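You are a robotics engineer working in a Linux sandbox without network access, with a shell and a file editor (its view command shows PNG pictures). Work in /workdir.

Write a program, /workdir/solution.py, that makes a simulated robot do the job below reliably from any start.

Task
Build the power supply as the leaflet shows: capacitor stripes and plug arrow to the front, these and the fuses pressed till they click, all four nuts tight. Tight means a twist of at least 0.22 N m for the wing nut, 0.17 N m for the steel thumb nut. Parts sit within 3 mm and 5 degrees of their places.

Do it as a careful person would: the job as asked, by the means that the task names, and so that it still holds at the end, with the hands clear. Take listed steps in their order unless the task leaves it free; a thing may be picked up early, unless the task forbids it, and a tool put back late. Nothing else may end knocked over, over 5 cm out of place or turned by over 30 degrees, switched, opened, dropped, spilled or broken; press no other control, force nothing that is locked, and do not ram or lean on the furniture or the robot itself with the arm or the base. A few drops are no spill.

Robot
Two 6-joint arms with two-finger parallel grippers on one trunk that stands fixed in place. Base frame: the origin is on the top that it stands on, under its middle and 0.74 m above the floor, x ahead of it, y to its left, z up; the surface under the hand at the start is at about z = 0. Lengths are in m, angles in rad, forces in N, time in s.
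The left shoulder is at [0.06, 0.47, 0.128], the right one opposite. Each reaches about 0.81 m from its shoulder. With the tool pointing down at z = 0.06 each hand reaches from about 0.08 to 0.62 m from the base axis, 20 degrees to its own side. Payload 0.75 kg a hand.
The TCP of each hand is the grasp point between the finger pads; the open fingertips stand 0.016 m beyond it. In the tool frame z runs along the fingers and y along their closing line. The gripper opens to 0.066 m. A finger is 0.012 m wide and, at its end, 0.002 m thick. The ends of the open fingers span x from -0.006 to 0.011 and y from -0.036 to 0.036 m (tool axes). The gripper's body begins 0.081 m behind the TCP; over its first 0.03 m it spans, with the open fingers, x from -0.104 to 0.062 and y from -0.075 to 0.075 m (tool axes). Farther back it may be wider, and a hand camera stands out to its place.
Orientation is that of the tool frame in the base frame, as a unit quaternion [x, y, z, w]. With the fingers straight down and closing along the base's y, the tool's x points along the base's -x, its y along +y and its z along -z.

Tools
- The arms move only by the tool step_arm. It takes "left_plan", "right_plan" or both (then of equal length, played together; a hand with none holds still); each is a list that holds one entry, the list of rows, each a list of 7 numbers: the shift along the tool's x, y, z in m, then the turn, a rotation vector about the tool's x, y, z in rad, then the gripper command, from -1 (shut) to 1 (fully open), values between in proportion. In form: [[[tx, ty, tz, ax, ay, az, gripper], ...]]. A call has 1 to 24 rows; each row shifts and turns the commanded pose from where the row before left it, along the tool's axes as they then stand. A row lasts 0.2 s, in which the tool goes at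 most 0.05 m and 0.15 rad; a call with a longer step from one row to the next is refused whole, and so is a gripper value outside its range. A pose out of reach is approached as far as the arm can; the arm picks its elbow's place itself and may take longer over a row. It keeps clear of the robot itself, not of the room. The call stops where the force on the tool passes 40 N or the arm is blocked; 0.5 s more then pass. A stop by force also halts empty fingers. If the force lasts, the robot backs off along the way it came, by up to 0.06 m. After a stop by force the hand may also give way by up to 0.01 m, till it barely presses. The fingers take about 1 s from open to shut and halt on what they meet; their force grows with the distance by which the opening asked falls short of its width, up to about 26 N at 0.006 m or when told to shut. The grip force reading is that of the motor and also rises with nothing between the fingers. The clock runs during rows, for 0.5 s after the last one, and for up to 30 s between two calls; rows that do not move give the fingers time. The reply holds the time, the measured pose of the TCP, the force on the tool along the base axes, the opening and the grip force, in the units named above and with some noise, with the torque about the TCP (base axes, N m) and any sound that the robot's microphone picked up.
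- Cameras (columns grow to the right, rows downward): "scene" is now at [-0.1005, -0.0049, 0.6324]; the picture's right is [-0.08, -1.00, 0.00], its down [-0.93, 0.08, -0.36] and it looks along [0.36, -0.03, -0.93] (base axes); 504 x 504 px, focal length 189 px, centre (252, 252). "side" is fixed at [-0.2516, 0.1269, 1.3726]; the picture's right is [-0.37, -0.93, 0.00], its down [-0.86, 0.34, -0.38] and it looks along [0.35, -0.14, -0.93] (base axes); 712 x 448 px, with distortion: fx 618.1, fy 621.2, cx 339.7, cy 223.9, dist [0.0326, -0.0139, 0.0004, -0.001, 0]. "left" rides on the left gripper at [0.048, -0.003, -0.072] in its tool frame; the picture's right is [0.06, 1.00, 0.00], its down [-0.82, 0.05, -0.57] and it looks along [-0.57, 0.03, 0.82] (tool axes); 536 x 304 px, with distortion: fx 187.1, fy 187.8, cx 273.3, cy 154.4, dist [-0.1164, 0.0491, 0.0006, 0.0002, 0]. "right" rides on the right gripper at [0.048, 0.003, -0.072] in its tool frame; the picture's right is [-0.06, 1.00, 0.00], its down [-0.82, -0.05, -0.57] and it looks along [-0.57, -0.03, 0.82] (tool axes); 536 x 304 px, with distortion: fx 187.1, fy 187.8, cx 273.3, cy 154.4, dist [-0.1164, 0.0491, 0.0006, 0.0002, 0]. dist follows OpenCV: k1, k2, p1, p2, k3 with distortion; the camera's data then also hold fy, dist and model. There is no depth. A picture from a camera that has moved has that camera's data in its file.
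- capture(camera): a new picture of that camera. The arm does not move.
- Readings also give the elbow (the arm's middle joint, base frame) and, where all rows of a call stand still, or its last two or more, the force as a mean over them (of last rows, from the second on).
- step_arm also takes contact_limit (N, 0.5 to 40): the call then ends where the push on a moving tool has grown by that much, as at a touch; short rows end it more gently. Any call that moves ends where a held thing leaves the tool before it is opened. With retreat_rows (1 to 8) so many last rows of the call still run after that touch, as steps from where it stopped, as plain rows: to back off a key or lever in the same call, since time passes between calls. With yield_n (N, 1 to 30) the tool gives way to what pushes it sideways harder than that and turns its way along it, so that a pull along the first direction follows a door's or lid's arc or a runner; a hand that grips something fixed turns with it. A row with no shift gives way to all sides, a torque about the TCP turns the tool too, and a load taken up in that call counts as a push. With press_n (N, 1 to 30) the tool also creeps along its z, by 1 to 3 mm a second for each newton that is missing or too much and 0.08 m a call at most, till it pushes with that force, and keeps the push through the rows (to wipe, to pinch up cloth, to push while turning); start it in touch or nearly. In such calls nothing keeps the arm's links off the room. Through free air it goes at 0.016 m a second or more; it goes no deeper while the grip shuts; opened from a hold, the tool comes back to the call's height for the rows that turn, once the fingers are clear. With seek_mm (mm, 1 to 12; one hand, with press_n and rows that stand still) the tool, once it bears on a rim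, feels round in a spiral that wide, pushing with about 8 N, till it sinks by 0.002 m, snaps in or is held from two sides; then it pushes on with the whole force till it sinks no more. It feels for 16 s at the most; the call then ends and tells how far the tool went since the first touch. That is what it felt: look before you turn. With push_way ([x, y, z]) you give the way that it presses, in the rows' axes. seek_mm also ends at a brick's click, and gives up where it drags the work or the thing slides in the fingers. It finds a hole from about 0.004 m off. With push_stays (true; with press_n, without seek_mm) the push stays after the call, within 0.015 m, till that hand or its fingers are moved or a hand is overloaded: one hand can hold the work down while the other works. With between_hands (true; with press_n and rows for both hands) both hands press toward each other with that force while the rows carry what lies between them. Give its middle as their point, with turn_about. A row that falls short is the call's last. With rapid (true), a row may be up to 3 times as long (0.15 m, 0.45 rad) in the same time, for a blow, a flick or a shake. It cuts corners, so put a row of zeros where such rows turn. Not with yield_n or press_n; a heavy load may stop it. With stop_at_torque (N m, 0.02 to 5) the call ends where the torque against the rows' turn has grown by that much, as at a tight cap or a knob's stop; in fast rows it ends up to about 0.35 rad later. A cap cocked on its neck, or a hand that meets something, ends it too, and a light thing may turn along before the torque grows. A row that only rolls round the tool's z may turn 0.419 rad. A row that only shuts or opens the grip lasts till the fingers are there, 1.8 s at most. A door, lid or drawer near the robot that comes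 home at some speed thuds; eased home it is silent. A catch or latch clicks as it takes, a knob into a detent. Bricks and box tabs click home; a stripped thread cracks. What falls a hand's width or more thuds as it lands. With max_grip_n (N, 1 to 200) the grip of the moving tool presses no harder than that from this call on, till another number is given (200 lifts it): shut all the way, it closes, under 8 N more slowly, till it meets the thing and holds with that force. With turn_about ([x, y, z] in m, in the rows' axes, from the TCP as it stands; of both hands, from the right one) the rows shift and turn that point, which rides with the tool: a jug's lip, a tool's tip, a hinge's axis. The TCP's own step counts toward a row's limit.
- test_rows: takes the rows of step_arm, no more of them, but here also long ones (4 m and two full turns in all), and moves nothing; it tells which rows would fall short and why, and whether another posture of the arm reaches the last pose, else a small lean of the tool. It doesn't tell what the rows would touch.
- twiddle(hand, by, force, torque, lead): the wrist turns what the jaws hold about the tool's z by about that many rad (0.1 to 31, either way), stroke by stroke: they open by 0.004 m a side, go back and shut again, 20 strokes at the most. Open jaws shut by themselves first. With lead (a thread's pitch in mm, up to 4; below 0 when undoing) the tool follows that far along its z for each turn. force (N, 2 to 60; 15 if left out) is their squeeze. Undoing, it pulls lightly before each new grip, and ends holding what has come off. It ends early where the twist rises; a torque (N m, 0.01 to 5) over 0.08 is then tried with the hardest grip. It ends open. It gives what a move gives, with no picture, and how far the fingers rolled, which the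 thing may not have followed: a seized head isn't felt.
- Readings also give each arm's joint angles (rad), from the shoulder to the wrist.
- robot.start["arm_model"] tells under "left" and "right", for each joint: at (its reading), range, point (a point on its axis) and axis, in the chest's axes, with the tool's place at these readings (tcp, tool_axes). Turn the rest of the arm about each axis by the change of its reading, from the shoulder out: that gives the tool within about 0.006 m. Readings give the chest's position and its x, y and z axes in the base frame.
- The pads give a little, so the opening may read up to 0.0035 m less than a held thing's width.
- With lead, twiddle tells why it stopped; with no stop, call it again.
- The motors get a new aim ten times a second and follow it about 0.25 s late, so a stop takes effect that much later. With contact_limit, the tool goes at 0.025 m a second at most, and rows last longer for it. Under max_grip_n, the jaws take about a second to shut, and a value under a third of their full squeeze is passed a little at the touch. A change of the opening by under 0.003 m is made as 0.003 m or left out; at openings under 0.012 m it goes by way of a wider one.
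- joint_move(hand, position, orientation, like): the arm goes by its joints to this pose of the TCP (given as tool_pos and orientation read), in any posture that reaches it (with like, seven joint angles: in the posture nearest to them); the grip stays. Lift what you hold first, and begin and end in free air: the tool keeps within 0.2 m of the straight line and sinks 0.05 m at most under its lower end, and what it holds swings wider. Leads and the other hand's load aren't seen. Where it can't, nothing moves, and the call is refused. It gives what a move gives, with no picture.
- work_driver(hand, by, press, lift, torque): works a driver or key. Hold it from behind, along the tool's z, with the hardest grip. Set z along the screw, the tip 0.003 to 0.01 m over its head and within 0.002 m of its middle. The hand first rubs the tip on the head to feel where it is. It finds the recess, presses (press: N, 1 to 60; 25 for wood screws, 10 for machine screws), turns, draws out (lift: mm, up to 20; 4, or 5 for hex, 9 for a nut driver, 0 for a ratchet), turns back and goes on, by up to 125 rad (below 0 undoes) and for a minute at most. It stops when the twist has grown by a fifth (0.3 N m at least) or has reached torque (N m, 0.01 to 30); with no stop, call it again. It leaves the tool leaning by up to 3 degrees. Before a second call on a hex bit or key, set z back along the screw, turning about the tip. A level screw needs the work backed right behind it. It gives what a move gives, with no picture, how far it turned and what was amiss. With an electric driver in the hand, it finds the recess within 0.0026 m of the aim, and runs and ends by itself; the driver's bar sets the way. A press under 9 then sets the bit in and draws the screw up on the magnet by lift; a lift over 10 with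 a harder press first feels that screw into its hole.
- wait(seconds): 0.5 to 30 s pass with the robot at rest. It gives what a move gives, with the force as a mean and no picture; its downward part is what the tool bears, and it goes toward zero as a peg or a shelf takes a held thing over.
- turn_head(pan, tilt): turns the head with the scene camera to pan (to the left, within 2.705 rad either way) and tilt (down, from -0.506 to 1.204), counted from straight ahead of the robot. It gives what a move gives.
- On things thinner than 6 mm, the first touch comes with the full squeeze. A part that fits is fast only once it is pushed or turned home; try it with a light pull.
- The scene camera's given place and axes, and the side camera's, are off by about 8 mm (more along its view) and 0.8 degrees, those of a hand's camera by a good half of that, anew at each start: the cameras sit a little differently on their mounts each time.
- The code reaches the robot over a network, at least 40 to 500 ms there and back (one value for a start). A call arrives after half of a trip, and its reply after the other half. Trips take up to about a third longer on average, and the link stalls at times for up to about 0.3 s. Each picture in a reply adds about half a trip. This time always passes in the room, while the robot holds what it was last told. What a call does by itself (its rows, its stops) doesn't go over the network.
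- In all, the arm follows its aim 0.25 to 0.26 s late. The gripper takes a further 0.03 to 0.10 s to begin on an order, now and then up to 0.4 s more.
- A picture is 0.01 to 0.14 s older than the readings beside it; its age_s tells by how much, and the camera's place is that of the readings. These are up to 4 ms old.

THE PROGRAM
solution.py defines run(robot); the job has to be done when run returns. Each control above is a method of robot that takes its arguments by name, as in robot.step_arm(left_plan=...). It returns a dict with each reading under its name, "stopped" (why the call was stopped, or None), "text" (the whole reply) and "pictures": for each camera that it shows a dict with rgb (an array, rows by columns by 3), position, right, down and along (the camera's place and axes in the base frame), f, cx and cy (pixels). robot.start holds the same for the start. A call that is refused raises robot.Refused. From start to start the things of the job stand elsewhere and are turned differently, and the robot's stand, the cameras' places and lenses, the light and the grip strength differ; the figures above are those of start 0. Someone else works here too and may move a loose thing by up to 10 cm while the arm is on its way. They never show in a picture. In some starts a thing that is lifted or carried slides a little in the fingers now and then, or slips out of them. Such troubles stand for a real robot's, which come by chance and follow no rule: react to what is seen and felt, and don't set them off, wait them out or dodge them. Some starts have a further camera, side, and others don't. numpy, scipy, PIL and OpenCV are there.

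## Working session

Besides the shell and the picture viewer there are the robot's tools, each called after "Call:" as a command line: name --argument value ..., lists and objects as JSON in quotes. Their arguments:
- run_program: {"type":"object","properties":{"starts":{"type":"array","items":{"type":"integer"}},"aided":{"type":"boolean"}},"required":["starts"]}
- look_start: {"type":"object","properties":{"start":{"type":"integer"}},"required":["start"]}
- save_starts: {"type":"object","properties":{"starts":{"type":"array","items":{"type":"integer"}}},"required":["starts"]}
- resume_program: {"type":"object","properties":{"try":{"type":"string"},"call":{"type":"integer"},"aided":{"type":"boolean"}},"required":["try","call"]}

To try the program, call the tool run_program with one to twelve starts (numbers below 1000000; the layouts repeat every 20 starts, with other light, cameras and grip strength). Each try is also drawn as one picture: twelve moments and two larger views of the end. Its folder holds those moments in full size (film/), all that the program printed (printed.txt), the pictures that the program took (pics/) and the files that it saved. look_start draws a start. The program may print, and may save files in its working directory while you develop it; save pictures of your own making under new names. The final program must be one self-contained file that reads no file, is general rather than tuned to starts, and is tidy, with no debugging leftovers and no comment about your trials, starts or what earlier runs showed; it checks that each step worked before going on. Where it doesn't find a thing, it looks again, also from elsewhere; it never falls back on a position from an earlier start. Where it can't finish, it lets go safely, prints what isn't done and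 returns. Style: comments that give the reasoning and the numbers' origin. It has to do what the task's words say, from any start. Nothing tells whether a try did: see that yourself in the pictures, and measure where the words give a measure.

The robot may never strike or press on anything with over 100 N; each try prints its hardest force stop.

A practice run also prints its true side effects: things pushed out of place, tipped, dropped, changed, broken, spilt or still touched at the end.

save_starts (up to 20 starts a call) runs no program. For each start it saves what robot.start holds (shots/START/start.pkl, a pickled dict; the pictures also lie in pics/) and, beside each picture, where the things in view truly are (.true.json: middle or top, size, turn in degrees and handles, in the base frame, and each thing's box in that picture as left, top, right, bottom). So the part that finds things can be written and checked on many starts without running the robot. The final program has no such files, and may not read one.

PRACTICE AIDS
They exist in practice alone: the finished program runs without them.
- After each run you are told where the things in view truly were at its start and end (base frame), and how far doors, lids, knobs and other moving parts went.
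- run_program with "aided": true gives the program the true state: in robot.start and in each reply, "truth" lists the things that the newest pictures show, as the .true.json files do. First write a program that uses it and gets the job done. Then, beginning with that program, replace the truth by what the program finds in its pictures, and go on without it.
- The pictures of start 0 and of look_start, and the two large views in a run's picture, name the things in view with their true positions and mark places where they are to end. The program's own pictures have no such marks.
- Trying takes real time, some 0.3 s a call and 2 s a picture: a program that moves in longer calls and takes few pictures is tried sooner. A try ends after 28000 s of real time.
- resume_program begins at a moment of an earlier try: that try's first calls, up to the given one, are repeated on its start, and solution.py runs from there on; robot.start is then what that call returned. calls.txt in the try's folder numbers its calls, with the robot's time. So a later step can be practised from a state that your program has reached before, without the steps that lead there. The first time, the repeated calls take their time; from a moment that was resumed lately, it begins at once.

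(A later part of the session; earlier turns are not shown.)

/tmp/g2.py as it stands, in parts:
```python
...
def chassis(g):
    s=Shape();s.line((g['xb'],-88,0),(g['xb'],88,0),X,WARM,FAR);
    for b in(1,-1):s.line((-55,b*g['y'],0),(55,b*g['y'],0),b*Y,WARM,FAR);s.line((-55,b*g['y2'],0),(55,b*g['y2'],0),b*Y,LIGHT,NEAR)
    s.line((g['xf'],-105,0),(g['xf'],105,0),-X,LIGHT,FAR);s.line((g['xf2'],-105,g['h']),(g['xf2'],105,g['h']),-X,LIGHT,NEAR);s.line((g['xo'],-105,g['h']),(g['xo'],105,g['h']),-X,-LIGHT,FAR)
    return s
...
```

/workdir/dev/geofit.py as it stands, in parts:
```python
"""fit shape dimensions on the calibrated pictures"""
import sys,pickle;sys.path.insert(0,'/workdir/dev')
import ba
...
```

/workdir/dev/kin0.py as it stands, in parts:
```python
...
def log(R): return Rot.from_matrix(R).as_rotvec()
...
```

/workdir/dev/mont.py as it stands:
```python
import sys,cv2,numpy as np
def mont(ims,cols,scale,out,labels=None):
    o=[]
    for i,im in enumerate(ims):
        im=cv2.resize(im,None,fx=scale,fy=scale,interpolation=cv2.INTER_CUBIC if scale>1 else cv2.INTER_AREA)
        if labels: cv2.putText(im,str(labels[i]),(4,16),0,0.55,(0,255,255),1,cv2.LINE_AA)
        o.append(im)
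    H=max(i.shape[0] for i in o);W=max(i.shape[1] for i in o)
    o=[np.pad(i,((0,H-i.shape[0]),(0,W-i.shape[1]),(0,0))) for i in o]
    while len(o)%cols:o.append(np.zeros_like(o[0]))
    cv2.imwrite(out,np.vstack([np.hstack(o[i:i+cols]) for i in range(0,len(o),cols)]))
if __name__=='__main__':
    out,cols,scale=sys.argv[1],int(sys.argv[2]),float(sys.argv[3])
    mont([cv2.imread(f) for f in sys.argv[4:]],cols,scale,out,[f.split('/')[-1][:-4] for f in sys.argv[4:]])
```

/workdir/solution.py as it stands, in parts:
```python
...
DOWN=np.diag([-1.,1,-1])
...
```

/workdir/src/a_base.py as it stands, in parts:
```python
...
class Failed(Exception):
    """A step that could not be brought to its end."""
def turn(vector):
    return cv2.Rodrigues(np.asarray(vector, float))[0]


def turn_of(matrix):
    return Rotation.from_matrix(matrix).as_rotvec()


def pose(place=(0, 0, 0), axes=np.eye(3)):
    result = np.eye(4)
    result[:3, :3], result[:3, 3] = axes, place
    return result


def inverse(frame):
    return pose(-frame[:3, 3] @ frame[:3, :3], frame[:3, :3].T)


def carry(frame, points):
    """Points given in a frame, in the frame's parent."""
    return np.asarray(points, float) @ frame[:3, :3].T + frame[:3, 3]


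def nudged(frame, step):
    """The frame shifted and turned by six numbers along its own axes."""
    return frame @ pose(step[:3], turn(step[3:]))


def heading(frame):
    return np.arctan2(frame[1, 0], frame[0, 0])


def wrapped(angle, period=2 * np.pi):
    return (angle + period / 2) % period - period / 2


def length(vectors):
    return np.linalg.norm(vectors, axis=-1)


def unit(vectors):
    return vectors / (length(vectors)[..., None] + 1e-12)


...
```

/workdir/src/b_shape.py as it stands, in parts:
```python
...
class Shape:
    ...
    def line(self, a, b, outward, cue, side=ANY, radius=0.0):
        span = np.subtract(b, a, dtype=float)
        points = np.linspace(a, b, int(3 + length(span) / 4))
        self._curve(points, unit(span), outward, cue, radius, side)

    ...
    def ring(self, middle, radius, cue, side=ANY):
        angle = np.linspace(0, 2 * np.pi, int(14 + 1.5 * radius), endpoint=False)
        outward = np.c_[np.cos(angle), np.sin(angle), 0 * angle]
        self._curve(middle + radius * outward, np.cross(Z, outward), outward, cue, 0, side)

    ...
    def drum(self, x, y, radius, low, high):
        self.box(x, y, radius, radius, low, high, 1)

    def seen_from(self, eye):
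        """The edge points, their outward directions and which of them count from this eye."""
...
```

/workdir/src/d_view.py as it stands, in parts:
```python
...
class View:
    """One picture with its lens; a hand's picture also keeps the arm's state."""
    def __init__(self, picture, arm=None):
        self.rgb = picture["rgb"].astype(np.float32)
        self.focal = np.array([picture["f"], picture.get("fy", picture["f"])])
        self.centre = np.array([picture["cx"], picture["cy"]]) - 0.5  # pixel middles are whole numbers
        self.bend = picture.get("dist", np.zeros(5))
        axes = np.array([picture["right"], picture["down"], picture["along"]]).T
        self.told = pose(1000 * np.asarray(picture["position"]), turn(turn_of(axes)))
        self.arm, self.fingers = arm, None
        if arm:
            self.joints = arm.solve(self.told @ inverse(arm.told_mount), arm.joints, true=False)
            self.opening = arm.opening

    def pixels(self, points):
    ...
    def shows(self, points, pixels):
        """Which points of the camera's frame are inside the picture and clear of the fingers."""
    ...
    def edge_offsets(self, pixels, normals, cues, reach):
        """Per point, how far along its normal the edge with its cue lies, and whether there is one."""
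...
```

```bash
cd /workdir && cat > src/c_kinds.py <<'E'

class Kind(Shape):
    """A shape with what is needed to find it and to take it.

    count    how many the leaflet lists
    rests    heights of its origin over the tray's floor: on its holder, if it has one, and off it
    radius   of a circle round it, seen from above
    period   the turn about z after which it looks the same (0 if it is round)
    width    what the fingers span; they close along its y
    tips     the height in its frame down to which the fingertips go
    face     the height of the face that it is searched by
    marks    (cue, region, other region, contrast): the cue is that much higher in the first region
    """

    def __init__(self, name, count, rests, radius, period, width, tips, face, marks):
        super().__init__()
        self.name, self.count, self.rests, self.radius, self.period = name, count, rests, radius, period
        self.width, self.tips, self.face, self.marks = width, tips, face, marks


def band(inner, outer):
    return lambda x, y: (np.hypot(x, y) >= inner) & (np.hypot(x, y) <= outer)


def patch(half_x, half_y, *middles):
    return lambda x, y: np.any([(abs(x - a) <= half_x) & (abs(y - b) <= half_y) for a, b in middles], 0)


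# All dimensions below are the kit's own, measured by fitting these edges to close pictures. The
# contrasts are typical ones; a search accepts about half of them.
FLOOR = 5.0  # the tray's floor over the table
BOLTS = [(-37, 72), (37, 72)]  # on the chassis, whose origin is the middle of its plate's top
BOLT_TOP = 40.7
BOARD_PLACE = np.array([0.0, -39.0, 14.0])
CORNERS = [(-53, 53), (53, -53), (53, 53), (-53, -53)]  # the board's holes; the first two get the nuts
STUD_TOPS = [24.0, 24.0, 20.5, 20.5]
BOARD_TOP = 1.8  # on the board, whose origin is the middle of its underside
FUSE_CLIPS = [(-27, 22), (-27, -22)]
CAPACITOR_RINGS = [(30, 22), (30, -22)]
PLUG_SOCKET = (-48, -14)


def chassis_kind():
    sides, middle = patch(60, 6, (0, 126), (0, -126)), patch(60, 8, (0, 98), (0, -98))
    kind = Kind("chassis", 1, [9], 140, np.pi, 0, 0, 0, [
        (WARM, middle, sides, 0.7),
        (WARM, patch(6, 90, (64, 0)), patch(5, 90, (90, 0)), 0.7),
        (LIGHT, patch(60, 100, (0, 0)), sides, 0.5)])
    kind.line((76.6, -88, 0), (76.6, 88, 0), X, WARM, FAR)
    kind.line((-76.6, -105, 0), (-76.6, 105, 0), -X, LIGHT, FAR)
    kind.line((-76.5, -105, 20.4), (-76.5, 105, 20.4), -X, LIGHT, NEAR)  # the front panel's top
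    for sign in (1, -1):
        kind.line((-55, sign * 111.6, 0), (55, sign * 111.6, 0), sign * Y, WARM, FAR)
        kind.line((-55, sign * 112, 0), (55, sign * 112, 0), sign * Y, LIGHT, NEAR)
    posts = [(x, y, BOLT_TOP, 2.75) for x, y in BOLTS]
    posts += [(x, y + BOARD_PLACE[1], top, 2.35) for (x, y), top in zip(CORNERS, STUD_TOPS)]
    for x, y, top, radius in posts:
        kind.rod((x, y, 2), (x, y, top - 4), radius, -LIGHT)
        kind.drum(x, y, radius, 0, top)
    kind.box(0, 0, 76.6, 111.6, -9, 0)
    kind.box(-78, 0, 1.5, 112, -9, 20.4)
    return kind


def board_kind():
    kind = Kind("board", 1, [10, 0], 87, 2 * np.pi, 48, 13, BOARD_TOP, [
        (GREEN, patch(4, 45, (55, 0), (-55, 0)), patch(2, 45, (66, 0), (-66, 0)), 0.5),
        (GREEN, patch(45, 4, (0, 55), (0, -55)), patch(45, 2, (0, 66), (0, -66)), 0.5),
        (LIGHT, patch(18, 36, (-38, 0)), patch(18, 36, (30, 0)), 0.4)])
    kind.frame(1.9 * Z, 60.8, 60.8, GREEN, FAR, 4)
    kind.frame(1.0 * Z, 60.8, 60.8, GREEN, NEAR, 4)
    for x, y in CORNERS:
        kind.ring(np.array([x, y, 1.6]), 3.1, -GREEN)
    socket = np.array([*PLUG_SOCKET, 8.8])
    kind.frame(socket, 8.8, 14.8, LIGHT)
    kind.frame(socket, 6.4, 12.4, -LIGHT)
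    kind.box(*PLUG_SOCKET, 8.8, 14.8, 0, 8.8)
    for x, y in CAPACITOR_RINGS:
        kind.ring(np.array([x, y, 6.3]), 15.2, -GREEN, FAR)
        kind.drum(x, y, 15.2, 0, 6.3)
    for x, y in FUSE_CLIPS:
        for end in (y - 12.5, y + 12.5):
            kind.box(x, end, 6.5, 3, 0, 9.6)
            for sign in (1, -1):
                kind.line((x + sign * 6.5, end - 2, 9.6), (x + sign * 6.5, end + 2, 9.6), sign * X, -GREEN, FAR)
    kind.box(0, 0, 60.8, 60.8, 1, BOARD_TOP)
    kind.box(0, 0, 7, 24, 0, 32)  # the heat sink, by which it is carried
    return kind


def washer_kind(name, radius, cue, contrast):
    outside = band(radius + 2, radius + 6)
    kind = Kind(name, 2, [9, 0], radius, 0, 2 * radius, -2.0, 3, [
        (cue, band(radius - 6, radius - 2), outside, contrast),
        (cue, band(6, 11), outside, contrast)])
    kind.ring(2.9 * Z, radius, cue, FAR)
    kind.ring(2.0 * Z, radius, cue, NEAR)
    kind.ring(2.9 * Z, 3.5, -cue, NEAR)
    kind.drum(0, 0, radius - 0.5, 0, 2.9)
    return kind


def transformer_kind():
    kind = Kind("transformer", 2, [0], 29, 0, 58, 7, 27, [
        (RED, band(16, 24), band(5, 11), 0.7),
        (RED, band(16, 24), band(36, 42), 1.0)])
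    kind.ring(27.1 * Z, 3.66, -LIGHT)
    kind.ring(27.1 * Z, 12.9, -WARM)
    kind.ring(25.7 * Z, 27.6, WARM, FAR)
    kind.ring(20.1 * Z, 29.1, RED, NEAR)  # copper over the yellow band
    kind.drum(0, 0, 29, 0, 20)
    kind.drum(0, 0, 25, 0, 25.7)
    return kind


def wing_nut_kind():
    tray = patch(3, 8, (12, 0), (-12, 0))
    kind = Kind("wing nut", 2, [0], 17, np.pi, 34, 4, 9, [
        (LIGHT, band(3.8, 6), band(0, 2.2), 1.0),
        (WARM, band(3.8, 6), tray, 0.6),
        (WARM, patch(1.5, 4, (0, 12), (0, -12)), tray, 0.35)])
    kind.ring(8.9 * Z, 3.03, -LIGHT)
    kind.ring(8.9 * Z, 6.8, WARM, FAR)
    for end in (1, -1):
        for sign in (1, -1):
            kind.line((sign * 1.45, end * 11, 16.7), (sign * 1.45, end * 15, 16.7), sign * X, WARM)
        kind.box(0, end * 12, 1.45, 5, 2, 16.7)
    kind.drum(0, 0, 6.8, 0, 8.9)
    return kind


def spacer_kind():
    kind = Kind("spacer", 4, [0], 6.5, 0, 13, 2.5, 14, [
        (LIGHT, band(3.5, 5.7), band(0, 2), 1.0),
        (LIGHT, band(3.5, 5.7), band(8, 11), 0.6)])
    kind.ring(14 * Z, 2.8, -LIGHT)
    kind.ring(14 * Z, 6.55, LIGHT)
    kind.drum(0, 0, 6.5, 0, 14)
    return kind


def thumb_nut_kind():
    kind = Kind("thumb nut", 2, [0], 12, 0, 24, 3, 14, [
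        (LIGHT, band(4, 10), band(0, 1.8), 1.0),
        (WARM, band(8, 10.5), band(14, 18), 0.6)])
    kind.ring(14 * Z, 2.52, -LIGHT)
    kind.ring(14 * Z, 11.6, WARM)
    kind.drum(0, 0, 11.6, 0, 14)
    return kind


def fuse_kind():
    glass, beside = patch(8, 2, (0, 0)), patch(7, 1.5, (0, 6), (0, -6))
    kind = Kind("fuse", 2, [11, 3], 16, np.pi, 6, -2.5, 1, [
        (LIGHT, glass, beside, 0.45),
        (WARM, glass, beside, 0.5),
        (LIGHT, patch(2, 2, (13, 0), (-13, 0)), patch(2, 2, (20, 0), (-20, 0)), 0.5)])
    kind.rod((-15, 0, 0), (15, 0, 0), 2.8, LIGHT)
    for sign in (1, -1):
        kind.line((sign * 15.9, -1.2, 2.8), (sign * 15.9, 1.2, 2.8), sign * X, LIGHT)
    kind.box(0, 0, 15.9, 2, -3, 2)
    return kind


def capacitor_kind():
    """Its stripe is on its -x side, so it is the right way round when it lies along the board's axes."""
    kind = Kind("capacitor", 2, [0], 12.5, 2 * np.pi, 25, 24, 40, [
        (LIGHT, band(0, 8.5), band(10.5, 12.2), 0.7),
        (WARM, band(0, 8.5), band(10.5, 12.2), 0.6),
        (LIGHT, patch(1, 2.5, (-11, 0)), band(10.5, 12.2), 0.6)])
    kind.ring(40 * Z, 9.65, LIGHT)
    kind.ring(39.5 * Z, 12.3, -LIGHT, FAR)
    kind.rod((0, 0, 9), (0, 0, 37), 12.3, -LIGHT)
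    for sign in (1, -1):
        kind.line((-11.2, sign * 5.45, 9), (-11.2, sign * 5.45, 35), sign * Y, WARM)
    kind.drum(0, 0, 12.3, 0, 39.5)
    return kind


def plug_kind():
    """Its arrow points along its -x."""
    body = patch(4, 2, (0, 8.5), (0, -8.5))
    kind = Kind("plug", 1, [0], 13.5, 2 * np.pi, 24, 10, 22, [
        (RED, body, band(19, 23), 1.0),
        (RED, body, patch(2, 1.5, (1, 0)), 0.6),
        (RED, patch(1, 1, (-3, 3.2), (-3, -3.2)), patch(1, 1, (2.7, 3), (2.7, -3)), 0.45)])
    kind.frame(22 * Z, 5.7, 11.75, RED, FAR)
    kind.frame(0.4 * Z, 5.7, 11.75, RED, NEAR)
    arrow = np.array([[-4.5, 0, 22], [3.85, -5, 22], [3.85, 5, 22]])
    for a, b in zip(arrow, np.roll(arrow, -1, 0)):
        kind.line(a + 0.15 * (b - a), b - 0.15 * (b - a), unit(np.cross(b - a, Z)), -RED)
    kind.box(0, 0, 5.7, 11.75, 0, 22)
    return kind


CHASSIS, BOARD, TRANSFORMER = chassis_kind(), board_kind(), transformer_kind()
PAD, DISC = washer_kind("pad", 26, RED, 1.2), washer_kind("clamp disc", 23, YELLOW, 0.9)
WING_NUT, THUMB_NUT, SPACER = wing_nut_kind(), thumb_nut_kind(), spacer_kind()
FUSE, CAPACITOR, PLUG = fuse_kind(), capacitor_kind(), plug_kind()
# The most telling kinds are searched first, and their places are then ruled out for the others.
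LOOSE_KINDS = [BOARD, TRANSFORMER, PAD, DISC, PLUG, THUMB_NUT, CAPACITOR, WING_NUT, SPACER, FUSE]

# A finger as its hand's camera sees it, in the tool's frame with y counted from its inner face.
FINGER_OUTLINE = np.array([[-34, 9, -66], [-19.7, 5.3, -30.7], [-1.8, 0.4, 17.1], [6.6, 1.5, 18.2],
                           [14.3, 17.8, -18], [20.5, 25, -36], [22, 90, -36], [-34, 90, -66]])
TIP = 16.0  # the fingertips stand so far beyond the TCP

E
cat > src/e_arm.py <<'E'

# ---------------------------------------------------------------------------------------------
# The arms.
# ---------------------------------------------------------------------------------------------
MOVING = [0, 1, 3, 4, 5, 6]  # the third of the seven readings is not a joint
# What makes the true hand differ from the read one, with its likely size: the zeros of the six
# joints, the shift and turn of the camera on its mount, and the shift and tilt of the arm's foot.
ERROR_SPREAD = np.array([0.015, 0.008, 0.006, 0.04, 0.04, 0.04, 4, 4, 6, 0.006, 0.006, 0.006,
                         8, 4, 3, 0.006, 0.006, 0.0001])
STIFFNESS = np.array([290, 290, 240, 100, 100, 30.0])  # N m / rad, from force readings against lag


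class Arm:
    """Moves the true tool, given what is known of the errors, in spite of the joints' friction."""

    def __init__(self, robot, hand):
        self.robot, self.hand = robot, hand
        start, model = robot.start, robot.start["arm_model"][hand]
        chest = pose(1000 * np.array(start["chest position"]), turn(turn_of(np.transpose(start["chest axes"]))))
        self.zero, self.limits = np.array(model["at"])[MOVING], np.array(model["range"])[MOVING]
        self.points = carry(chest, 1000 * np.array(model["point"])[MOVING])
        self.axes = unit(np.array(model["axis"])[MOVING]) @ chest[:3, :3].T
        self.end = chest @ pose(1000 * np.array(model["tcp"]), turn(turn_of(np.transpose(model["tool_axes"]))))
        self.errors = np.zeros(18)
        self.slot = None  # where its errors lie in the world's covariance
        self.joints = self.zero.copy()
        self.aim = self.zero.copy()  # the commanded joints; the robot doesn't tell them
        self.friction = np.ones(6)  # relative to the typical one
        self.sense = np.zeros(6)  # the way each joint was last driven
        self.lag_doubt = np.tile(np.diag([0.004, 0.25]) ** 2, (6, 1, 1))  # of aim and friction, per joint
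        self.grip = 1.0
        self.mounts = []
        self.read(start)

    # Kinematics

    def chain(self, joints):
        """The tool's pose, the joints' axes and points on them, without errors."""
        axes, points, frame = np.zeros((6, 3)), np.zeros((6, 3)), np.eye(4)
        for i, (axis, point) in enumerate(zip(self.axes, self.points)):
            axes[i], points[i] = frame[:3, :3] @ axis, carry(frame, point)
            spin = turn(axis * (joints[i] - self.zero[i]))
            frame = frame @ pose(point - spin @ point, spin)
        return frame @ self.end, axes, points

    def foot(self):
        tilt, shoulder = turn(self.errors[15:]), self.points[1]
        return pose(shoulder - tilt @ shoulder + self.errors[12:15], tilt)

    def tool(self, joints=None):
        """The true pose of the tool at these readings of the joints, or at the present ones."""
        return self.foot() @ self.chain((self.joints if joints is None else joints) + self.errors[:6])[0]

    def mount(self):
        """The true pose of the camera in the tool's frame."""
        told = self.told_mount
        return pose(told[:3, 3] + self.errors[6:9], turn(self.errors[9:12]) @ told[:3, :3])

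    def jacobian(self, joints, point):
        """The shift of a point that rides on the tool, and the tool's turn, per turn of each joint."""
        _, axes, points = self.chain(joints + self.errors[:6])
        axes = axes @ self.foot()[:3, :3].T
        return np.vstack([np.cross(axes, point - carry(self.foot(), points)).T, axes.T])

    def error_jacobian(self, joints, point):
        """The same for a point that rides on the camera, per change of each of the 18 errors."""
        tool, none = self.tool(joints), np.zeros((3, 3))
        axes, eye = tool[:3, :3], carry(tool, self.mount()[:3, 3])
        return np.hstack([self.jacobian(joints, point), np.block([
            [axes, np.cross(axes.T, point - eye).T, np.eye(3), np.cross(np.eye(3), point - self.points[1]).T],
            [none, axes, none, np.eye(3)]])])

    def solve(self, target, joints, true=True):
        """The joint readings, near the given ones, that bring the true (or the read) tool to a pose."""
        offsets = self.errors[:6] if true else 0
        target = inverse(self.foot()) @ target if true else target
        joints = joints + offsets
        for _ in range(40):
            frame, axes, points = self.chain(joints)
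            miss = np.r_[target[:3, 3] - frame[:3, 3], turn_of(target[:3, :3] @ frame[:3, :3].T)]
            step = np.linalg.solve(np.vstack([np.cross(axes, frame[:3, 3] - points).T, axes.T]), miss)
            joints = joints + step / max(1, abs(step).max() / 0.4)
            if abs(step).max() < 1e-4:
                return joints - offsets
        raise Failed(f"out of the {self.hand} arm's reach")

    def posture(self, target):
        """The joints for a pose, with the wrist's roll wound into its range."""
        joints = self.solve(target, self.joints)
        joints[5] = wrapped(joints[5])
        if (joints < self.limits[:, 0] + 0.06).any() or (joints > self.limits[:, 1] - 0.06).any():
            raise Failed(f"out of the {self.hand} arm's reach")
        return joints

    # Readings

    def read(self, reply):
        def get(name):
            return np.array(reply[f"{self.hand}_{name}"], float)

        self.reply = reply
        self.told = pose(1000 * get("tool_pos"), Rotation.from_quat(get("orientation")).as_matrix())
        # The angles are rounded to 1 mrad, half a mm at the tool; the tool's pose refines them.
        coarse = get("joint angles")[MOVING]
        frame, axes, points = self.chain(coarse)
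        weight = np.repeat([1 / 0.05, 1 / 0.0008], 3)
        slope = np.vstack([np.cross(axes, frame[:3, 3] - points).T, axes.T]) * weight[:, None]
        miss = np.r_[self.told[:3, 3] - frame[:3, 3], turn_of(self.told[:3, :3] @ frame[:3, :3].T)] * weight
        self.joints = coarse + np.linalg.solve(slope.T @ slope + np.eye(6) / 0.0004 ** 2, slope.T @ miss)
        self.force = get("mean force" if f"{self.hand}_mean force" in reply else "contact_force")
        self.torque = get("torque")
        self.opening = 1000 * float(get("grip_width"))

    def look(self):
        view = View(self.robot.capture(camera=self.hand)["pictures"][self.hand], self)
        # The camera's told place on the hand: readings are rounded, so all pictures so far are averaged.
        self.mounts.append(inverse(self.told) @ view.told)
        if len(self.mounts) <= SURVEY_VIEWS:
            mean = np.mean(self.mounts, 0)
            self.told_mount = pose(mean[:3, 3], turn(turn_of(mean[:3, :3])))
        return view

    # Motion

    def lag(self, joints):
        """How far each joint's command leads it (rad): the sag, and the friction against either way.

        Both were fitted to readings in free air. The shoulder's grow with the weight's lever, for
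        which the reaches of elbow and wrist stand.
        """
        _, axes, points = self.chain(joints)
        lever = (points[2] + points[4] - 2 * points[1]) @ np.cross(axes[1], Z) / 1000
        sag = np.array([0, -1.5 - 27 * lever, -4, 0, -2, 0])
        return sag / 1000, np.array([2, 4 + 15 * lever, 7, 2.3, 4, 3.5]) / 1000

    def command(self, joints, sense):
        sag, friction = self.lag(joints)
        return joints + sag + friction * self.friction * sense

    def send(self, aims, rest=0, **options):
        """Plays commanded joints, one per row, then so many still rows. Tells whether all were played."""
        rows, last = [], self.chain(self.aim)[0]
        for aim in aims:
            frame = self.chain(aim)[0]
            step = inverse(last) @ frame
            shift, spin = step[:3, 3], turn_of(step[:3, :3])
            parts = int(max(length(shift) / 49, length(spin) / 0.149)) + 1  # a row's limits
            for part in range(parts):
                rows.append([*(shift / parts / 1000) @ turn(spin * part / parts), *spin / parts, self.grip])
            last, self.aim = frame, aim.copy()
        return self.play(rows + [[0, 0, 0, 0, 0, 0, self.grip]] * rest, **options)

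    def play(self, rows, **options):
        for first in range(0, len(rows), 24):
            plan = [[float(number) for number in row] for row in rows[first:first + 24]]
            self.read(self.robot.step_arm(**{f"{self.hand}_plan": [plan]}, **options))
            if self.reply["stopped"] or "out of reach" in self.reply["text"]:
                self.lose_aim()
                return False
        return True

    def lose_aim(self):
        """After a stop the robot commands about the pose that it is in."""
        self.aim, self.sense = self.joints.copy(), np.zeros(6)
        self.lag_doubt[:, 0, 0] += 0.006 ** 2

    def follow(self, path, rest=0, free=True, **options):
        """Drives the joints along a path. Each command leads by the friction against the way ahead."""
        path = np.array([self.joints, *path])
        senses, sense = [], self.sense
        for i in range(1, len(path)):
            ahead = path[min(i + 1, len(path) - 1)] - path[max(i - 2, 0)]
            sense = np.where(abs(ahead) > 0.0012, np.sign(ahead), 0.5 * sense)
            senses.append(sense)
        aims = [self.command(joints, sense) for joints, sense in zip(path[1:], senses)]
        if abs(senses[0] - self.sense)[1:3].max() > 0.6:
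            # The big joints' slack is taken up first, or the wrist would swing out before they start.
            aims.insert(0, self.command(path[0], 0.8 * senses[0]))
        self.sense = sense
        done = self.send(aims, rest, **options)
        if done and free:
            self.learn(path)
        return done

    def learn(self, path):
        """Corrects aim and friction by where the joints came to rest (a Kalman filter per joint)."""
        miss = self.aim - self.command(self.joints, self.sense)
        friction = self.lag(self.joints)[1]
        went = (self.joints - path[0]) * self.sense
        for i, doubt in enumerate(self.lag_doubt):
            doubt[0, 0] += 0.0003 ** 2 + 0.003 ** 2 * abs(path[-1] - path[0])[:5].max()
            scatter = 0.002 if went[i] > 0.004 and abs(self.sense[i]) == 1 else 0.004 + 2 * friction[i]
            slope = np.array([1, friction[i] * self.sense[i]])
            gain = doubt @ slope / (slope @ doubt @ slope + scatter ** 2)
            doubt -= np.outer(gain, slope @ doubt)
            self.aim[i] -= gain[0] * miss[i]
            self.friction[i] = np.clip(self.friction[i] + gain[1] * miss[i], 0.4, 2)

    def path(self, targets, step):
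        """Joints along straight lines through true tool poses, so many mm apart."""
        path = [self.joints]
        for target in targets:
            first, last = path[-1], self.posture(target)
            start = self.tool(first)[:3, 3]
            count = int(max(length(target[:3, 3] - start) / step, length(last - first) / 0.135)) + 1
            for share in np.arange(1, count) / count:
                guess = first + share * (last - first)
                between = pose(start + share * (target[:3, 3] - start), self.tool(guess)[:3, :3])
                path.append(self.solve(between, guess))
            path.append(last)
        return path[1:]

    def move(self, *targets, step=35, **options):
        return self.follow(self.path(targets, step), **options)

    def set_opening(self, opening):
        """Takes effect with the next rows."""
        self.grip = float(np.clip(opening / 33 - 1, -1, 1))

E
cat > src/f_world.py <<'E'

# ---------------------------------------------------------------------------------------------
# What is known of the bench: one Kalman filter over both arms' errors and all things' poses.
# ---------------------------------------------------------------------------------------------
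class Thing:
    def __init__(self, kind, slot):
        self.kind, self.slot = kind, slot
        self.pose = None  # in the base frame, or in the tool's frame while an arm holds it; None if lost
        self.holder = None
        self.mounted = False

    def where(self, joints=None):
        return self.holder.tool(joints) @ self.pose if self.holder else self.pose


def spread(level, height, lean, swing):
    """Standard deviations of a thing's pose: along x and y, along z, about x and y, about z."""
    return np.array([level, level, height, lean, lean, swing]) + 1e-6


class Sight:
    """How a thing's edges fit a picture."""

    def __init__(self, step, information, agreeing, expected):
        self.step, self.information = step, information  # the pose's correction, and how well it is known
        self.agreeing, self.expected = agreeing, expected  # numbers of edge points
        self.share = agreeing / max(expected, 1)


class World:
    JITTER = slice(0, 6)  # what the joints differ by from their readings in one picture
    JITTER_SPREAD = np.array([0.4, 0.4, 0.4, 0.8, 0.8, 1.0]) / 1000
    NOISE = 0.35  # px, of one edge point
    BIAS = 0.25  # px, common to a whole curve: blur and glare make light things look larger
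    LEAST = spread(0.08, 0.08, 0.002, 0.001)  # no picture is trusted farther than this

    def __init__(self, arms):
        self.arms, self.things = arms, []
        self.cov = np.zeros((6, 6))
        for arm in arms:
            arm.slot = self._grow(18)
            self.reset(arm.slot, ERROR_SPREAD)

    def _grow(self, size):
        self.cov = np.pad(self.cov, (0, size))
        return slice(len(self.cov) - size, len(self.cov))

    def reset(self, slot, deviations):
        self.cov[slot], self.cov[:, slot] = 0, 0
        self.cov[slot, slot] = np.diag(np.square(deviations))

    def doubt(self, thing, deviations):
        self.cov[thing.slot, thing.slot] += np.diag(np.square(deviations))

    def add(self, kind):
        self.things.append(Thing(kind, self._grow(6)))
        return self.things[-1]

    def put(self, thing, frame, deviations, holder=None):
        thing.pose, thing.holder = frame, holder
        self.reset(thing.slot, deviations)

    def camera(self, view):
        return view.arm.tool(view.joints) @ view.arm.mount() if view.arm else view.told

    def solids(self, view=None, without=()):
        """Per solid: the matrix from the base frame into its own, its half sizes, whether it is round."""
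        into, rows = [], []
        for thing in self.things:
            if thing.pose is not None and thing not in without:
                frame = inverse(thing.where(view.joints if view and thing.holder is view.arm else None))
                into += [pose(-solid[:3]) @ frame for solid in thing.kind.solids]
                rows += list(thing.kind.solids)
        return np.array(into), np.array(rows)[:, 3:6], np.array(rows)[:, 6] > 0

    @staticmethod
    def hidden(points, eye, solids):
        """Which points have a solid between them and the eye. Solids shrink so as not to hide their own edges."""
        into, half, is_round = solids
        half = np.maximum(half - 0.3, 0.05)[:, None]
        start = points @ into[:, :3, :3].transpose(0, 2, 1) + into[:, None, :3, 3]
        ray = (into[:, :3, :3] @ eye + into[:, :3, 3])[:, None] - start + 1e-9
        ends = np.stack([(-half - start) / ray, (half - start) / ray])
        enter, leave = ends.min(0).max(-1), ends.max(0).min(-1)
        flat_start, flat_ray = start[..., :2], ray[..., :2]
        nearest = np.clip(-dot(flat_start, flat_ray) / dot(flat_ray, flat_ray), np.maximum(enter, 0), leave)
        within = length(flat_start + nearest[..., None] * flat_ray) < half[..., 0]
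        return ((enter < leave) & (leave > 0) & (enter < 1) & (within | ~is_round[:, None])).any(0)

    def clearance(self, points, without=()):
        """The least distance from any of the points to any thing."""
        into, half, is_round = self.solids(without=without)
        local = abs(points @ into[:, :3, :3].transpose(0, 2, 1) + into[:, None, :3, 3])
        beyond = local - half[:, None]
        beyond[is_round, :, 0] = length(local[is_round, :, :2]) - half[is_round, :1]
        beyond[is_round, :, 1] = -99
        return (length(np.maximum(beyond, 0)) + np.minimum(beyond.max(-1), 0)).min()

    def _slope(self, view, thing):
        """How a thing seems to shift and turn along its own axes, per change of each unknown."""
        frame = thing.where(view.joints)
        seeming = -np.kron(np.eye(2), frame[:3, :3].T) @ view.arm.error_jacobian(view.joints, frame[:3, 3])
        if thing.holder:  # it rides with the tool, so only the camera's mount counts
            seeming[:, :6], seeming[:, 12:] = 0, 0
        slope = np.zeros((6, len(self.cov)))
        slope[:, self.JITTER], slope[:, view.arm.slot], slope[:, thing.slot] = seeming[:, :6], seeming, np.eye(6)
        return slope

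    def _edges(self, view, kind, relative, keep):
        """The pixels of the edge points in view, their normals, and how a change of pose moves them along these."""
        point, outward, counts = kind.seen_from(inverse(relative)[:3, 3])
        seen = carry(relative, point)
        pixels = view.pixels(seen)
        keep = keep & counts & view.shows(seen, pixels)
        point, seen, pixels = point[keep], seen[keep], pixels[keep]
        flow = (view.pixels(seen[:, None] + 0.01 * relative[:3, :3].T) - pixels[:, None]) * 100
        normals = unit(np.einsum("na,nak->nk", kind.edges[keep, 3:6], flow))[:, ::-1] * (1, -1)
        normals *= np.sign(np.einsum("na,nak,nk->n", outward[keep], flow, normals))[:, None]
        gain = np.einsum("nak,nk->na", flow, normals)
        return keep, pixels, normals, np.c_[gain, np.cross(point, gain)]

    def _snap(self, view, kind, relative, open_to_view, stiffness, step, reach):
        """Pulls a shape's edges onto the picture's, from coarse to fine."""
        while True:
            keep, pixels, normals, slope = self._edges(view, kind, nudged(relative, step), open_to_view)
            if len(pixels) < 8:
                return None
            offsets, found = view.edge_offsets(pixels, normals, kind.edges[keep, 9:12], reach)
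            goal = offsets + slope @ step
            member = kind.edges[keep, 14] == np.arange(kind.curves)[:, None]
            for scale in (reach / 1.5, reach / 2.5, reach / 3):  # strays count less and less
                noise = max(self.NOISE, reach / 6)
                weight = found / (1 + ((goal - slope @ step) / scale) ** 2) ** 2 / noise ** 2
                weighted = slope.T * weight
                weighted -= (weighted @ member.T / (member @ weight + self.BIAS ** -2)) @ (member * weight)
                step = np.linalg.solve(weighted @ slope + stiffness, weighted @ goal)
            if reach <= 2:
                return Sight(step, weighted @ slope, (found & (abs(goal - slope @ step) < 0.8)).sum(), len(goal))
            reach = max(2, round(reach * 0.6))

    def sight(self, view, kind, frame, prior, solids):
        """The best fit of a shape near a pose with that covariance; None if too little of it is in view."""
        camera = self.camera(view)
        relative = inverse(camera) @ frame
        points = carry(frame, kind.seen_from(inverse(relative)[:3, 3])[0])
        rays = camera[:3, 3] - points
        # Farther off or flatter, neighbouring edges blur into each other.
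        near = (length(rays) < 200 + 2.5 * kind.radius) & (rays[:, 2] > 0.4 * length(rays))
        keep = self._edges(view, kind, relative, near)[0]
        if keep.sum() < 8:
            return None
        open_to_view = near & ~self.hidden(points, camera[:3, 3], solids)
        slope = self._edges(view, kind, relative, open_to_view)[3]
        if len(slope) < 8:
            return None
        blur = np.sqrt(dot(slope @ prior, slope).max())  # px
        reach = int(np.clip(1.5 + 2.5 * blur, 3, 3 + kind.radius / 12))
        # Where the doubt is wider than edges can be told apart, many first guesses compete.
        guesses = np.random.default_rng(0).multivariate_normal(np.zeros(6), prior, int(min(6 * (blur / reach) ** 2, 50)))
        stiffness = np.linalg.inv(prior)
        sights = [self._snap(view, kind, relative, open_to_view, stiffness, guess, reach)
                  for guess in [np.zeros(6), *guesses]]
        return max(filter(None, sights), key=lambda s: s.agreeing - s.step @ stiffness @ s.step / 4, default=None)

    def measure(self, view, thing, solids=None):
        """Learns from one thing in a picture. True if it is where expected, False if not, None if out of view."""
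        slope = self._slope(view, thing)
        prior = slope @ self.cov @ slope.T + np.diag(self.LEAST ** 2)
        sight = self.sight(view, thing.kind, thing.where(view.joints), prior, solids or self.solids(view))
        TRACE('sight', self, view, thing, sight, prior)
        if sight is None:
            return None
        stiffness = np.linalg.inv(prior)
        if sight.share < 0.5 or sight.agreeing < 8 or sight.step @ stiffness @ sight.step > 30:
            return False
        gain = self.cov @ slope.T @ stiffness
        self.cov -= gain @ (prior - np.linalg.inv(sight.information + stiffness)) @ gain.T
        self._correct(gain @ sight.step, view)
        return True

    def _correct(self, change, view):
        view.joints = view.joints + change[self.JITTER]
        for arm in self.arms:
            arm.errors += change[arm.slot]
        for thing in self.things:
            if thing.pose is not None:
                thing.pose = nudged(thing.pose, change[thing.slot])

    def observe(self, view):
        """Learns from all things in a hand's picture, the best known first; tells the outcome for each."""
        view.locate()
        self.reset(self.JITTER, self.JITTER_SPREAD)
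        solids = self.solids(view)
        things = [thing for thing in self.things if thing.pose is not None and thing.holder in (None, view.arm)]
        return {thing: self.measure(view, thing, solids) for thing in things}

    def plan_view(self, views, xs, ys, height):
        """The log colours of a level grid, blended from the pictures that see it best, and where any does."""
        grid = np.stack([*np.meshgrid(xs, ys, indexing="ij"), np.full((len(xs), len(ys)), height)], -1)
        total, weights = 0, 0
        for view in views:
            camera = self.camera(view)
            seen = carry(inverse(camera), grid).astype(np.float32)
            pixels = view.pixels(seen)
            distance = length(seen)
            weight = view.shows(seen, pixels) * ((camera[2, 3] - height) / distance) ** 6 * (200 / distance) ** 4
            total, weights = total + np.log(view.colours(pixels) + 12) * weight[..., None], weights + weight
        return (total / (weights[..., None] + 1e-12)).astype(np.float32), weights > 1e-5

    def candidates(self, views, kind, area, height, count):
        """(score, pose) of the best matches of a kind's marks in a convex area, with its origin at that height."""
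        cell = 1.0 if kind.radius < 20 else 2.0
        span = np.arange(-int((kind.radius + 14) / cell), int((kind.radius + 14) / cell) + 1) * cell
        xs, ys = (np.arange(low + span[0], high + span[-1], cell) for low, high in zip(area.min(0), area.max(0)))
        colours, covered = self.plan_view(views, xs, ys, height + kind.face)
        layers = [colours @ mark[0].astype(np.float32) for mark in kind.marks]
        x, y = np.meshgrid(span, span, indexing="ij")
        best, best_angle = np.full(covered.shape, -9.0), np.zeros(covered.shape)
        for angle in np.arange(0, kind.period or 0.01, min(0.2, 8 / kind.radius)) - kind.period / 2:
            u, v = x * np.cos(angle) + y * np.sin(angle), y * np.cos(angle) - x * np.sin(angle)
            shares = []
            for layer, (_, high, low, contrast) in zip(layers, kind.marks):
                kernel = high(u, v) / high(u, v).sum() - low(u, v) / low(u, v).sum()
                shares.append(cv2.filter2D(layer, -1, (kernel / contrast).astype(np.float32)))
            score = 0.8 * np.min(shares, 0) + 0.2 * np.mean(shares, 0)  # every mark has to be there
            best_angle[score > best] = angle
            best = np.maximum(best, score)
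        allowed = np.zeros(covered.shape, np.uint8)
        cv2.fillConvexPoly(allowed, np.round((area - (xs[0], ys[0])) / cell)[:, ::-1].astype(np.int32), 1)
        allowed &= cv2.erode(covered.astype(np.uint8), np.ones((len(span) // 2,) * 2))
        best[allowed == 0] = -9
        found = []
        while len(found) < count and best.max() > 0.35:
            i, j = np.unravel_index(best.argmax(), best.shape)
            found.append((best[i, j], pose((xs[i], ys[j], height), turn(Z * best_angle[i, j]))))
            best[np.hypot(xs[:, None] - xs[i], ys - ys[j]) < kind.radius + 3] = -9
        return found

E
python3 - <<'E'
import re
p='/workdir/src/d_view.py';s=open(p).read()
s=s.replace("""            self.joints = arm.solve(self.told @ inverse(arm.told_mount), arm.joints, true=False)
            self.opening = arm.opening
""","""            self.joints, self.opening = arm.joints, arm.opening

    def locate(self):
        \"\"\"Takes the joints from the camera's told place, which is newer than the last readings.\"\"\"
        self.joints = self.arm.solve(self.told @ inverse(self.arm.told_mount), self.joints, true=False)
        self.fingers = None
""")
open(p,'w').write(s)
E
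```

```text
(no output)
```

```bash
cd /workdir && cat > src/g_bench.py <<'E'

# ---------------------------------------------------------------------------------------------
# Finding things.
# ---------------------------------------------------------------------------------------------
# Where each hand looks first: the way from the chassis to the tray's end on its side, and from the
# tray's middle to its back (both 0..1), the TCP's height, the turn toward the chassis and the lean.
# Turns and leans differ widely, since only that tells the errors of the joints from each other.
SURVEY = [(0.15, 0.0, 170, 0.0, 0.0), (0.15, -0.3, 130, -0.6, 0.15), (0.2, 0.3, 120, 0.8, -0.2),
          (0.35, 0.0, 150, 1.5, 0.3), (0.5, 0.5, 120, 0.0, -0.3), (0.5, 0.0, 100, -0.8, 0.0),
          (0.5, -0.55, 100, 0.3, -0.1), (0.8, -0.55, 100, 1.3, 0.0), (0.8, 0.5, 130, 0.6, -0.25),
          (0.8, -0.1, 150, -0.2, 0.1)]
SURVEY_VIEWS = len(SURVEY)
CLEAR_SIGHT = np.array([-0.2, 0.0, 0.98])  # in the tool's frame: the middle of the view beside the fingers
CAMERA_PLACE = np.array([48.0, 0.0, -72.0])
JUST_FOUND = spread(2.0, 0.3, 0.002, 0.15)


class Bench:
    """The robot, and what it sees on the tray."""

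    def __init__(self, robot):
        self.robot = robot
        self.arms = [Arm(robot, "left"), Arm(robot, "right")]
        self.world = World(self.arms)
        self.chassis = self.world.add(CHASSIS)
        self.tray = None  # its four corners

    def find_tray(self):
        """The tray is the largest blue patch in the head's picture, and the chassis lies on it."""
        xs, ys = np.arange(60, 700, 3.0), np.arange(-700, 700, 3.0)
        picture = self.robot.start["pictures"]["scene"]
        for pan, tilt in ((0.0, 1.1), (0.4, 0.9), (-0.4, 0.9), (0.0, 1.1)):
            views = [View(picture)]
            colours, covered = self.world.plan_view(views, xs, ys, FLOOR + 5)
            blue = cv2.morphologyEx((covered & (colours @ WARM < -0.3)).astype(np.uint8), cv2.MORPH_CLOSE, np.ones((9, 9)))
            outlines = cv2.findContours(blue, cv2.RETR_EXTERNAL, cv2.CHAIN_APPROX_SIMPLE)[0]
            if outlines:
                corners = cv2.boxPoints(cv2.minAreaRect(max(outlines, key=cv2.contourArea)))
                self.tray = corners[:, ::-1] * 3.0 + (xs[0], ys[0])
                for _, frame in self.world.candidates(views, CHASSIS, self.tray, FLOOR + CHASSIS.rests[0], 1):
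                    return frame
            self.robot.turn_head(pan=pan, tilt=tilt)
            picture = self.robot.capture(camera="scene")["pictures"]["scene"]
        raise Failed("the tray with the chassis was not found")

    def view_from(self, arm, point, height, yaw, lean=0.0):
        """Brings a hand's camera over a point of the tray. Gives its picture in a list, empty if out of reach."""
        axes = turn(Z * yaw) @ turn(-Y * lean) @ DOWN
        eye, ray = axes @ CAMERA_PLACE + Z * height, axes @ CLEAR_SIGHT
        hit = eye + ray * (FLOOR - eye[2]) / ray[2]
        target = pose((*(point[:2] - hit[:2]), height), axes)
        try:
            path = arm.path([target], 40)
        except Failed:
            return []
        arm.follow(path, rest=1)
        return [arm.look()]

    def survey(self):
        """Looks over the tray with both hands, which finds the parts and the arms' errors together."""
        world, frame = self.world, self.find_tray()
        extent = carry(inverse(frame), np.c_[self.tray, np.zeros(4)])
        left, right = self.arms
        ends = {left: extent[:, 1].max(), right: extent[:, 1].min()}
        self.parking = {arm: pose(carry(frame, (-20, 0.85 * end, 170)), DOWN) for arm, end in ends.items()}
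        left.move(self.parking[left])
        views = []
        for arm in (right, left):
            for out, back, height, yaw, lean in SURVEY:
                point = carry(frame, (back * extent[:, 0].max(), out * ends[arm], 0))
                views += self.view_from(arm, point, height, heading(frame) - np.sign(ends[arm]) * yaw, lean)
        self.chassis.pose = frame
        # The errors are too large for one linear step, so the pictures are gone through three
        # times, each time from the result before: twice by the chassis alone, then by all parts.
        for with_parts in (False, False, True):
            for kind in LOOSE_KINDS if with_parts else []:
                self.search([world.add(kind) for _ in range(kind.count)], views, self.tray)
            world.reset(self.chassis.slot, spread(12, 0, 0, 0.04))
            for arm in self.arms:
                world.reset(arm.slot, ERROR_SPREAD)
            confirmed = [view.arm for view in views if world.observe(view)[self.chassis]]
            TRACE('pass', self, views, confirmed)
            if min(confirmed.count(arm) for arm in self.arms) < 3:
                raise Failed("the hands' cameras did not make out the chassis")

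    def search(self, things, views, area):
        """Gives lost things of one kind the places where their marks show and their edges fit."""
        world, kind = self.world, things[0].kind
        solids, found = world.solids(), []
        for rest in kind.rests:
            for score, frame in world.candidates(views, kind, area, FLOOR + rest, kind.count + 12):
                if self.is_free(frame) and len(found) < 2 * len(things) + 6:
                    with_it = [np.concatenate(pair) for pair in zip(solids, world.solids_of(kind, frame))]
                    sights = list(filter(None, (world.sight(view, kind, frame, np.diag(JUST_FOUND ** 2), with_it)
                                                for view in views)))
                    share = sum(s.agreeing for s in sights) / (sum(s.expected for s in sights) + 5)
                    TRACE('candidate', kind, score, share, frame)
                    if share > 0.5:
                        found.append((share + 0.3 * min(score, 1), frame))
        found.sort(key=lambda entry: -entry[0])
        for thing in things:
            for _, frame in found:
                if self.is_free(frame):
                    world.put(thing, frame, JUST_FOUND)
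                    break

    def is_free(self, frame):
        """Whether no known thing stands at a pose's spot."""
        return self.world.clearance(frame[:3, 3] + np.arange(-6, 30, 3)[:, None] * Z) > 2

E
python3 - <<'E'
p='/workdir/src/f_world.py';s=open(p).read()
a=s.index("    def solids(self");b=s.index("    @staticmethod\n    def hidden")
s=s[:a]+'''    @staticmethod
    def solids_of(kind, frame):
        """Per solid: the matrix from the base frame into its own, its half sizes, whether it is round."""
        into = np.tile(inverse(frame), (len(kind.solids), 1, 1))
        into[:, :3, 3] -= kind.solids[:, :3]
        return into, kind.solids[:, 3:6], kind.solids[:, 6] > 0

    def solids(self, without=()):
        things = [thing for thing in self.things if thing.pose is not None and thing not in without]
        return [np.concatenate(column) for column in zip(*(self.solids_of(t.kind, t.where()) for t in things))]

'''+s[b:]
s=s.replace("self.solids(view)","self.solids()")
open(p,'w').write(s)
E
cat > dev/build.py <<'E'
"""build.py [dev tail file] : joins src/*.py into solution.py (dev build with log, or final without)"""
import sys,glob,re
def source():
    return ''.join(open(f).read() for f in sorted(glob.glob('/workdir/src/*.py')))
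if __name__=='__main__':
    s=source()
    if len(sys.argv)>1: s+=open('/workdir/dev/tail.py').read()+(open(sys.argv[1]).read() if sys.argv[1]!='-' else '')
    else: s=re.sub(r'^ *TRACE\(.*\n','',s,flags=re.M).rstrip()+'\n'
    open('/workdir/solution.py','w').write(s);compile(s,'solution.py','exec');print(len(s.split('\n')),'lines')
E
cat > dev/tail.py <<'E'

# ======== development only ========
import pickle, traceback, time
np.set_printoptions(precision=2, suppress=True, linewidth=170)
LOG = []
HOOKS = {}
def TRACE(what, *a):
    if what in HOOKS: HOOKS[what](*a)
    elif what == 'say': print(f'[{len(LOG)} {NOW[0]:.0f}s]', *[round(float(x), 2) if isinstance(x, (float, np.floating)) else x for x in a], flush=True)
NOW = [0]
class Logged:
    def __init__(s, robot): s.r = robot; s.start = robot.start; s.Refused = robot.Refused
    def __getstate__(s): return {}
    def __getattr__(s, name):
        if name.startswith('__') or name == 'r': raise AttributeError(name)
        def call(**k):
            o = getattr(s.r, name)(**k)
            e = dict(o); e['pictures'] = {c: {a: b for a, b in p.items() if a != 'rgb'} for c, p in o.get('pictures', {}).items()}
            LOG.append((name, k, e)); NOW[0] = o.get('time_s', NOW[0])
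            odd = [l for l in o['text'].split('\n') if not l.startswith(('time_s', 'left', 'right', 'chest', 'head', 'stops so far'))]
            if odd and name != 'capture': TRACE('say', '   >>', ' | '.join(odd)[:400])
            return o
        return call
_run = run
def run(robot):
    r = Logged(robot)
    try: globals().get('experiment', _run)(r)
    except Exception: print(traceback.format_exc())
    finally:
        if not hasattr(robot, 'replay'): pickle.dump((robot.start, LOG), open('log.pkl', 'wb'))
    print('\n' * 3 + 'end', len(LOG), NOW[0], time.process_time())
E
cat > dev/replay.py <<'E'
"""replays a try's replies to the present source"""
import sys,pickle,cv2,numpy as np
sys.path.insert(0,'/workdir/dev')
from build import source
from mont import mont
class End(BaseException):pass
class Fake:
    replay=True
    class Refused(Exception):pass
    def __init__(s,run,upto=1e9):
        s.d=f'/workdir/runs/{run}';s.start,s.log=pickle.load(open(s.d+'/log.pkl','rb'));s.i=0;s.upto=upto
        import os;s.pics=sorted([f for f in os.listdir(s.d+'/pics') if f.endswith('png') and not f.startswith('000')],key=lambda f:int(f.split('_')[0]))
        s.pics=s.pics[len(s.pics)-sum(len(e[2]['pictures']) for e in s.log):]
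    def __getattr__(s,name):
        def call(**k):
            if s.i>=min(len(s.log),s.upto) or s.log[s.i][0]!=name:print('replay ends at',s.i,name);raise End
            o=s.log[s.i][2];s.i+=1
            for c,p in o['pictures'].items():p['rgb']=cv2.imread(f'{s.d}/pics/{s.pics.pop(0)}')[...,::-1]
            return o
        return call
def load(extra=None):
    G={'__name__':'solution'};s=source()+open('/workdir/dev/tail.py').read()+(open(extra).read() if extra else '');open('/tmp/replay_src.py','w').write(s);exec(compile(s,'/tmp/replay_src.py','exec'),G);return G
def play(G,run,upto=1e9):
    try:G['run'](Fake(run,upto))
    except End:pass
def overlay(G,world,view,things=None,sc=2,zoom=None):
    o=cv2.resize(view.rgb.astype(np.uint8)[...,::-1],None,fx=sc,fy=sc,interpolation=cv2.INTER_CUBIC);cam=world.camera(view);sol=world.solids();c=None
    for t in things or world.things:
        if t.pose is None:continue
        f=t.where(view.joints if t.holder is view.arm else None);rel=G['inverse'](cam)@f
        P=G['carry'](f,t.kind.seen_from(G['inverse'](rel)[:3,3])[0]);keep,u,n,_=world._edges(view,t.kind,rel,~world.hidden(P,cam[:3,3],sol))
        if t is zoom:c=view.pixels(G['carry'](rel,[0,0,t.kind.face*.6]))
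        if not len(u):continue
        off,ok=view.edge_offsets(u,n,t.kind.edges[keep,9:12],2)
        for p,g in zip((u+.5)*sc-.5,ok&(abs(off)<.8)):cv2.circle(o,(int(p[0]+.5),int(p[1]+.5)),1,(0,255,0) if g else (255,0,255),-1)
    if c is not None:o=cv2.getRectSubPix(o,(400,400),tuple(float(x) for x in (c+.5)*sc))
    return np.ascontiguousarray(o[::-1,::-1])
E
cat > src/z_run.py <<'E'

def run(robot):
    Bench(robot).survey()
E
cat > /tmp/x1.py <<'E'
def experiment(robot):
    b=Bench(robot)
    HOOKS['pass']=lambda b,v,c:print(len(c),len(v),b.chassis.pose[:3,3],[a.errors[:9]*np.r_[[1e3]*6,1,1,1] for a in b.arms],time.process_time())
    b.survey()
    for t in b.world.things:print(t.kind.name,None if t.pose is None else (t.pose[:3,3]-b.chassis.pose[:3,3]+(266,-15,14),np.degrees(heading(t.pose)).round(1)))
E
python3 dev/build.py /tmp/x1.py; export OMP_NUM_THREADS=1 OPENBLAS_NUM_THREADS=1; cat > /tmp/t1.py <<'E'
import sys;sys.path.insert(0,'/workdir/dev')
from replay import *
G=load()
for i in range(20):
    class R:start=pickle.load(open(f'/workdir/shots/{i}/start.pkl','rb'))
    b=G['Bench'](R);f=b.find_tray();print(i,f[:3,3],G['heading'](f).round(3),b.tray.min(0),b.tray.max(0),b.world.candidates([G['View'](R.start['pictures']['scene'])],G['CHASSIS'],b.tray,14,1)[0][0])
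a=b.arms[0];print(a.lag(a.joints),a.lag(a.posture(G['pose']((265,20,50),G['DOWN']))));a=b.arms[1];print(a.lag(a.posture(G['pose']((265,-53,50),G['DOWN']))),a.lag(a.posture(G['pose']((224,-323,50),G['DOWN']))))
E
python3 /tmp/t1.py
```

```text
1019 lines
0 [271.  -6.  14.] -0.028 [ 153. -556.] [378. 377.] 0.8090851902961731
1 [261. -14.  14.] 0.029 [ 147. -400.] [369. 371.] 0.7626808285713196
2 [254.  -8.  14.] 0.029 [  60. -544.] [363. 374.] 0.7718383073806763
3 [261.34 -16.68  14.  ] -0.028 [ 145.34 -402.68] [377.35 363.  ] 0.8213186264038086
4 [262.67 -31.34  14.  ] -0.028 [  54.67 -465.34] [389.9  356.05] 0.8409436941146851
5 [255.  -7.  14.] 0.029 [ 141. -427.] [363. 374.] 0.7636671662330627
6 [246. -11.  14.] -0.028 [  60. -421.] [351. 362.] 0.8830974102020264
7 [274. -12.  14.] 0.029 [ 156. -418.] [384. 374.] 0.7731017470359802
8 [248. -17.  14.] 0.029 [  60. -553.] [360. 353.] 0.8166465759277344
9 [262. -22.  14.] 0.029 [  60. -568.] [372. 356.] 0.7925348281860352
10 [264.  -3.  14.] 0.029 [ 144. -397.] [375. 401.] 0.9010690450668335
11 [272. -25.  14.] 0.029 [  60. -445.] [378. 365.] 0.7919232249259949
12 [260. -14.  14.] -0.028 [  60. -562.] [369. 362.] 0.8614375591278076
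13 [260.14  -5.36  14.  ] 0.029 [  50.14 -551.36] [377.59 374.85] 0.8283177018165588
14 [262. -20.  14.] 0.029 [  60. -574.] [378. 368.] 0.838121771812439
15 [265.33 -13.1   14.  ] -0.028 [ 145.33 -405.1 ] [380.22 373.35] 0.8735050559043884
16 [273.91 -16.65  14.  ] 0.029 [  55.91 -576.65] [393.32 383.66] 0.8850606679916382
17 [258. -14.  14.] 0.029 [  60. -436.] [366. 374.] 0.8366501927375793
18 [261. -17.  14.] 0.029 [ 147. -409.] [372. 380.] 0.8244456648826599
19 [264.79 -16.39  14.  ] -0.028 [  56.79 -564.39] [380.06 383.12] 0.8387016654014587
(array([ 0.  , -0.02, -0.  ,  0.  , -0.  ,  0.  ]), array([0.  , 0.01, 0.01, 0.  , 0.  , 0.  ])) (array([ 0.  , -0.02, -0.  ,  0.  , -0.  ,  0.  ]), array([0.  , 0.01, 0.01, 0.  , 0.  , 0.  ]))
(array([ 0.  , -0.02, -0.  ,  0.  , -0.  ,  0.  ]), array([0.  , 0.01, 0.01, 0.  , 0.  , 0.  ])) (array([ 0.  , -0.01, -0.  ,  0.  , -0.  ,  0.  ]), array([0.  , 0.01, 0.01, 0.  , 0.  , 0.  ]))
```

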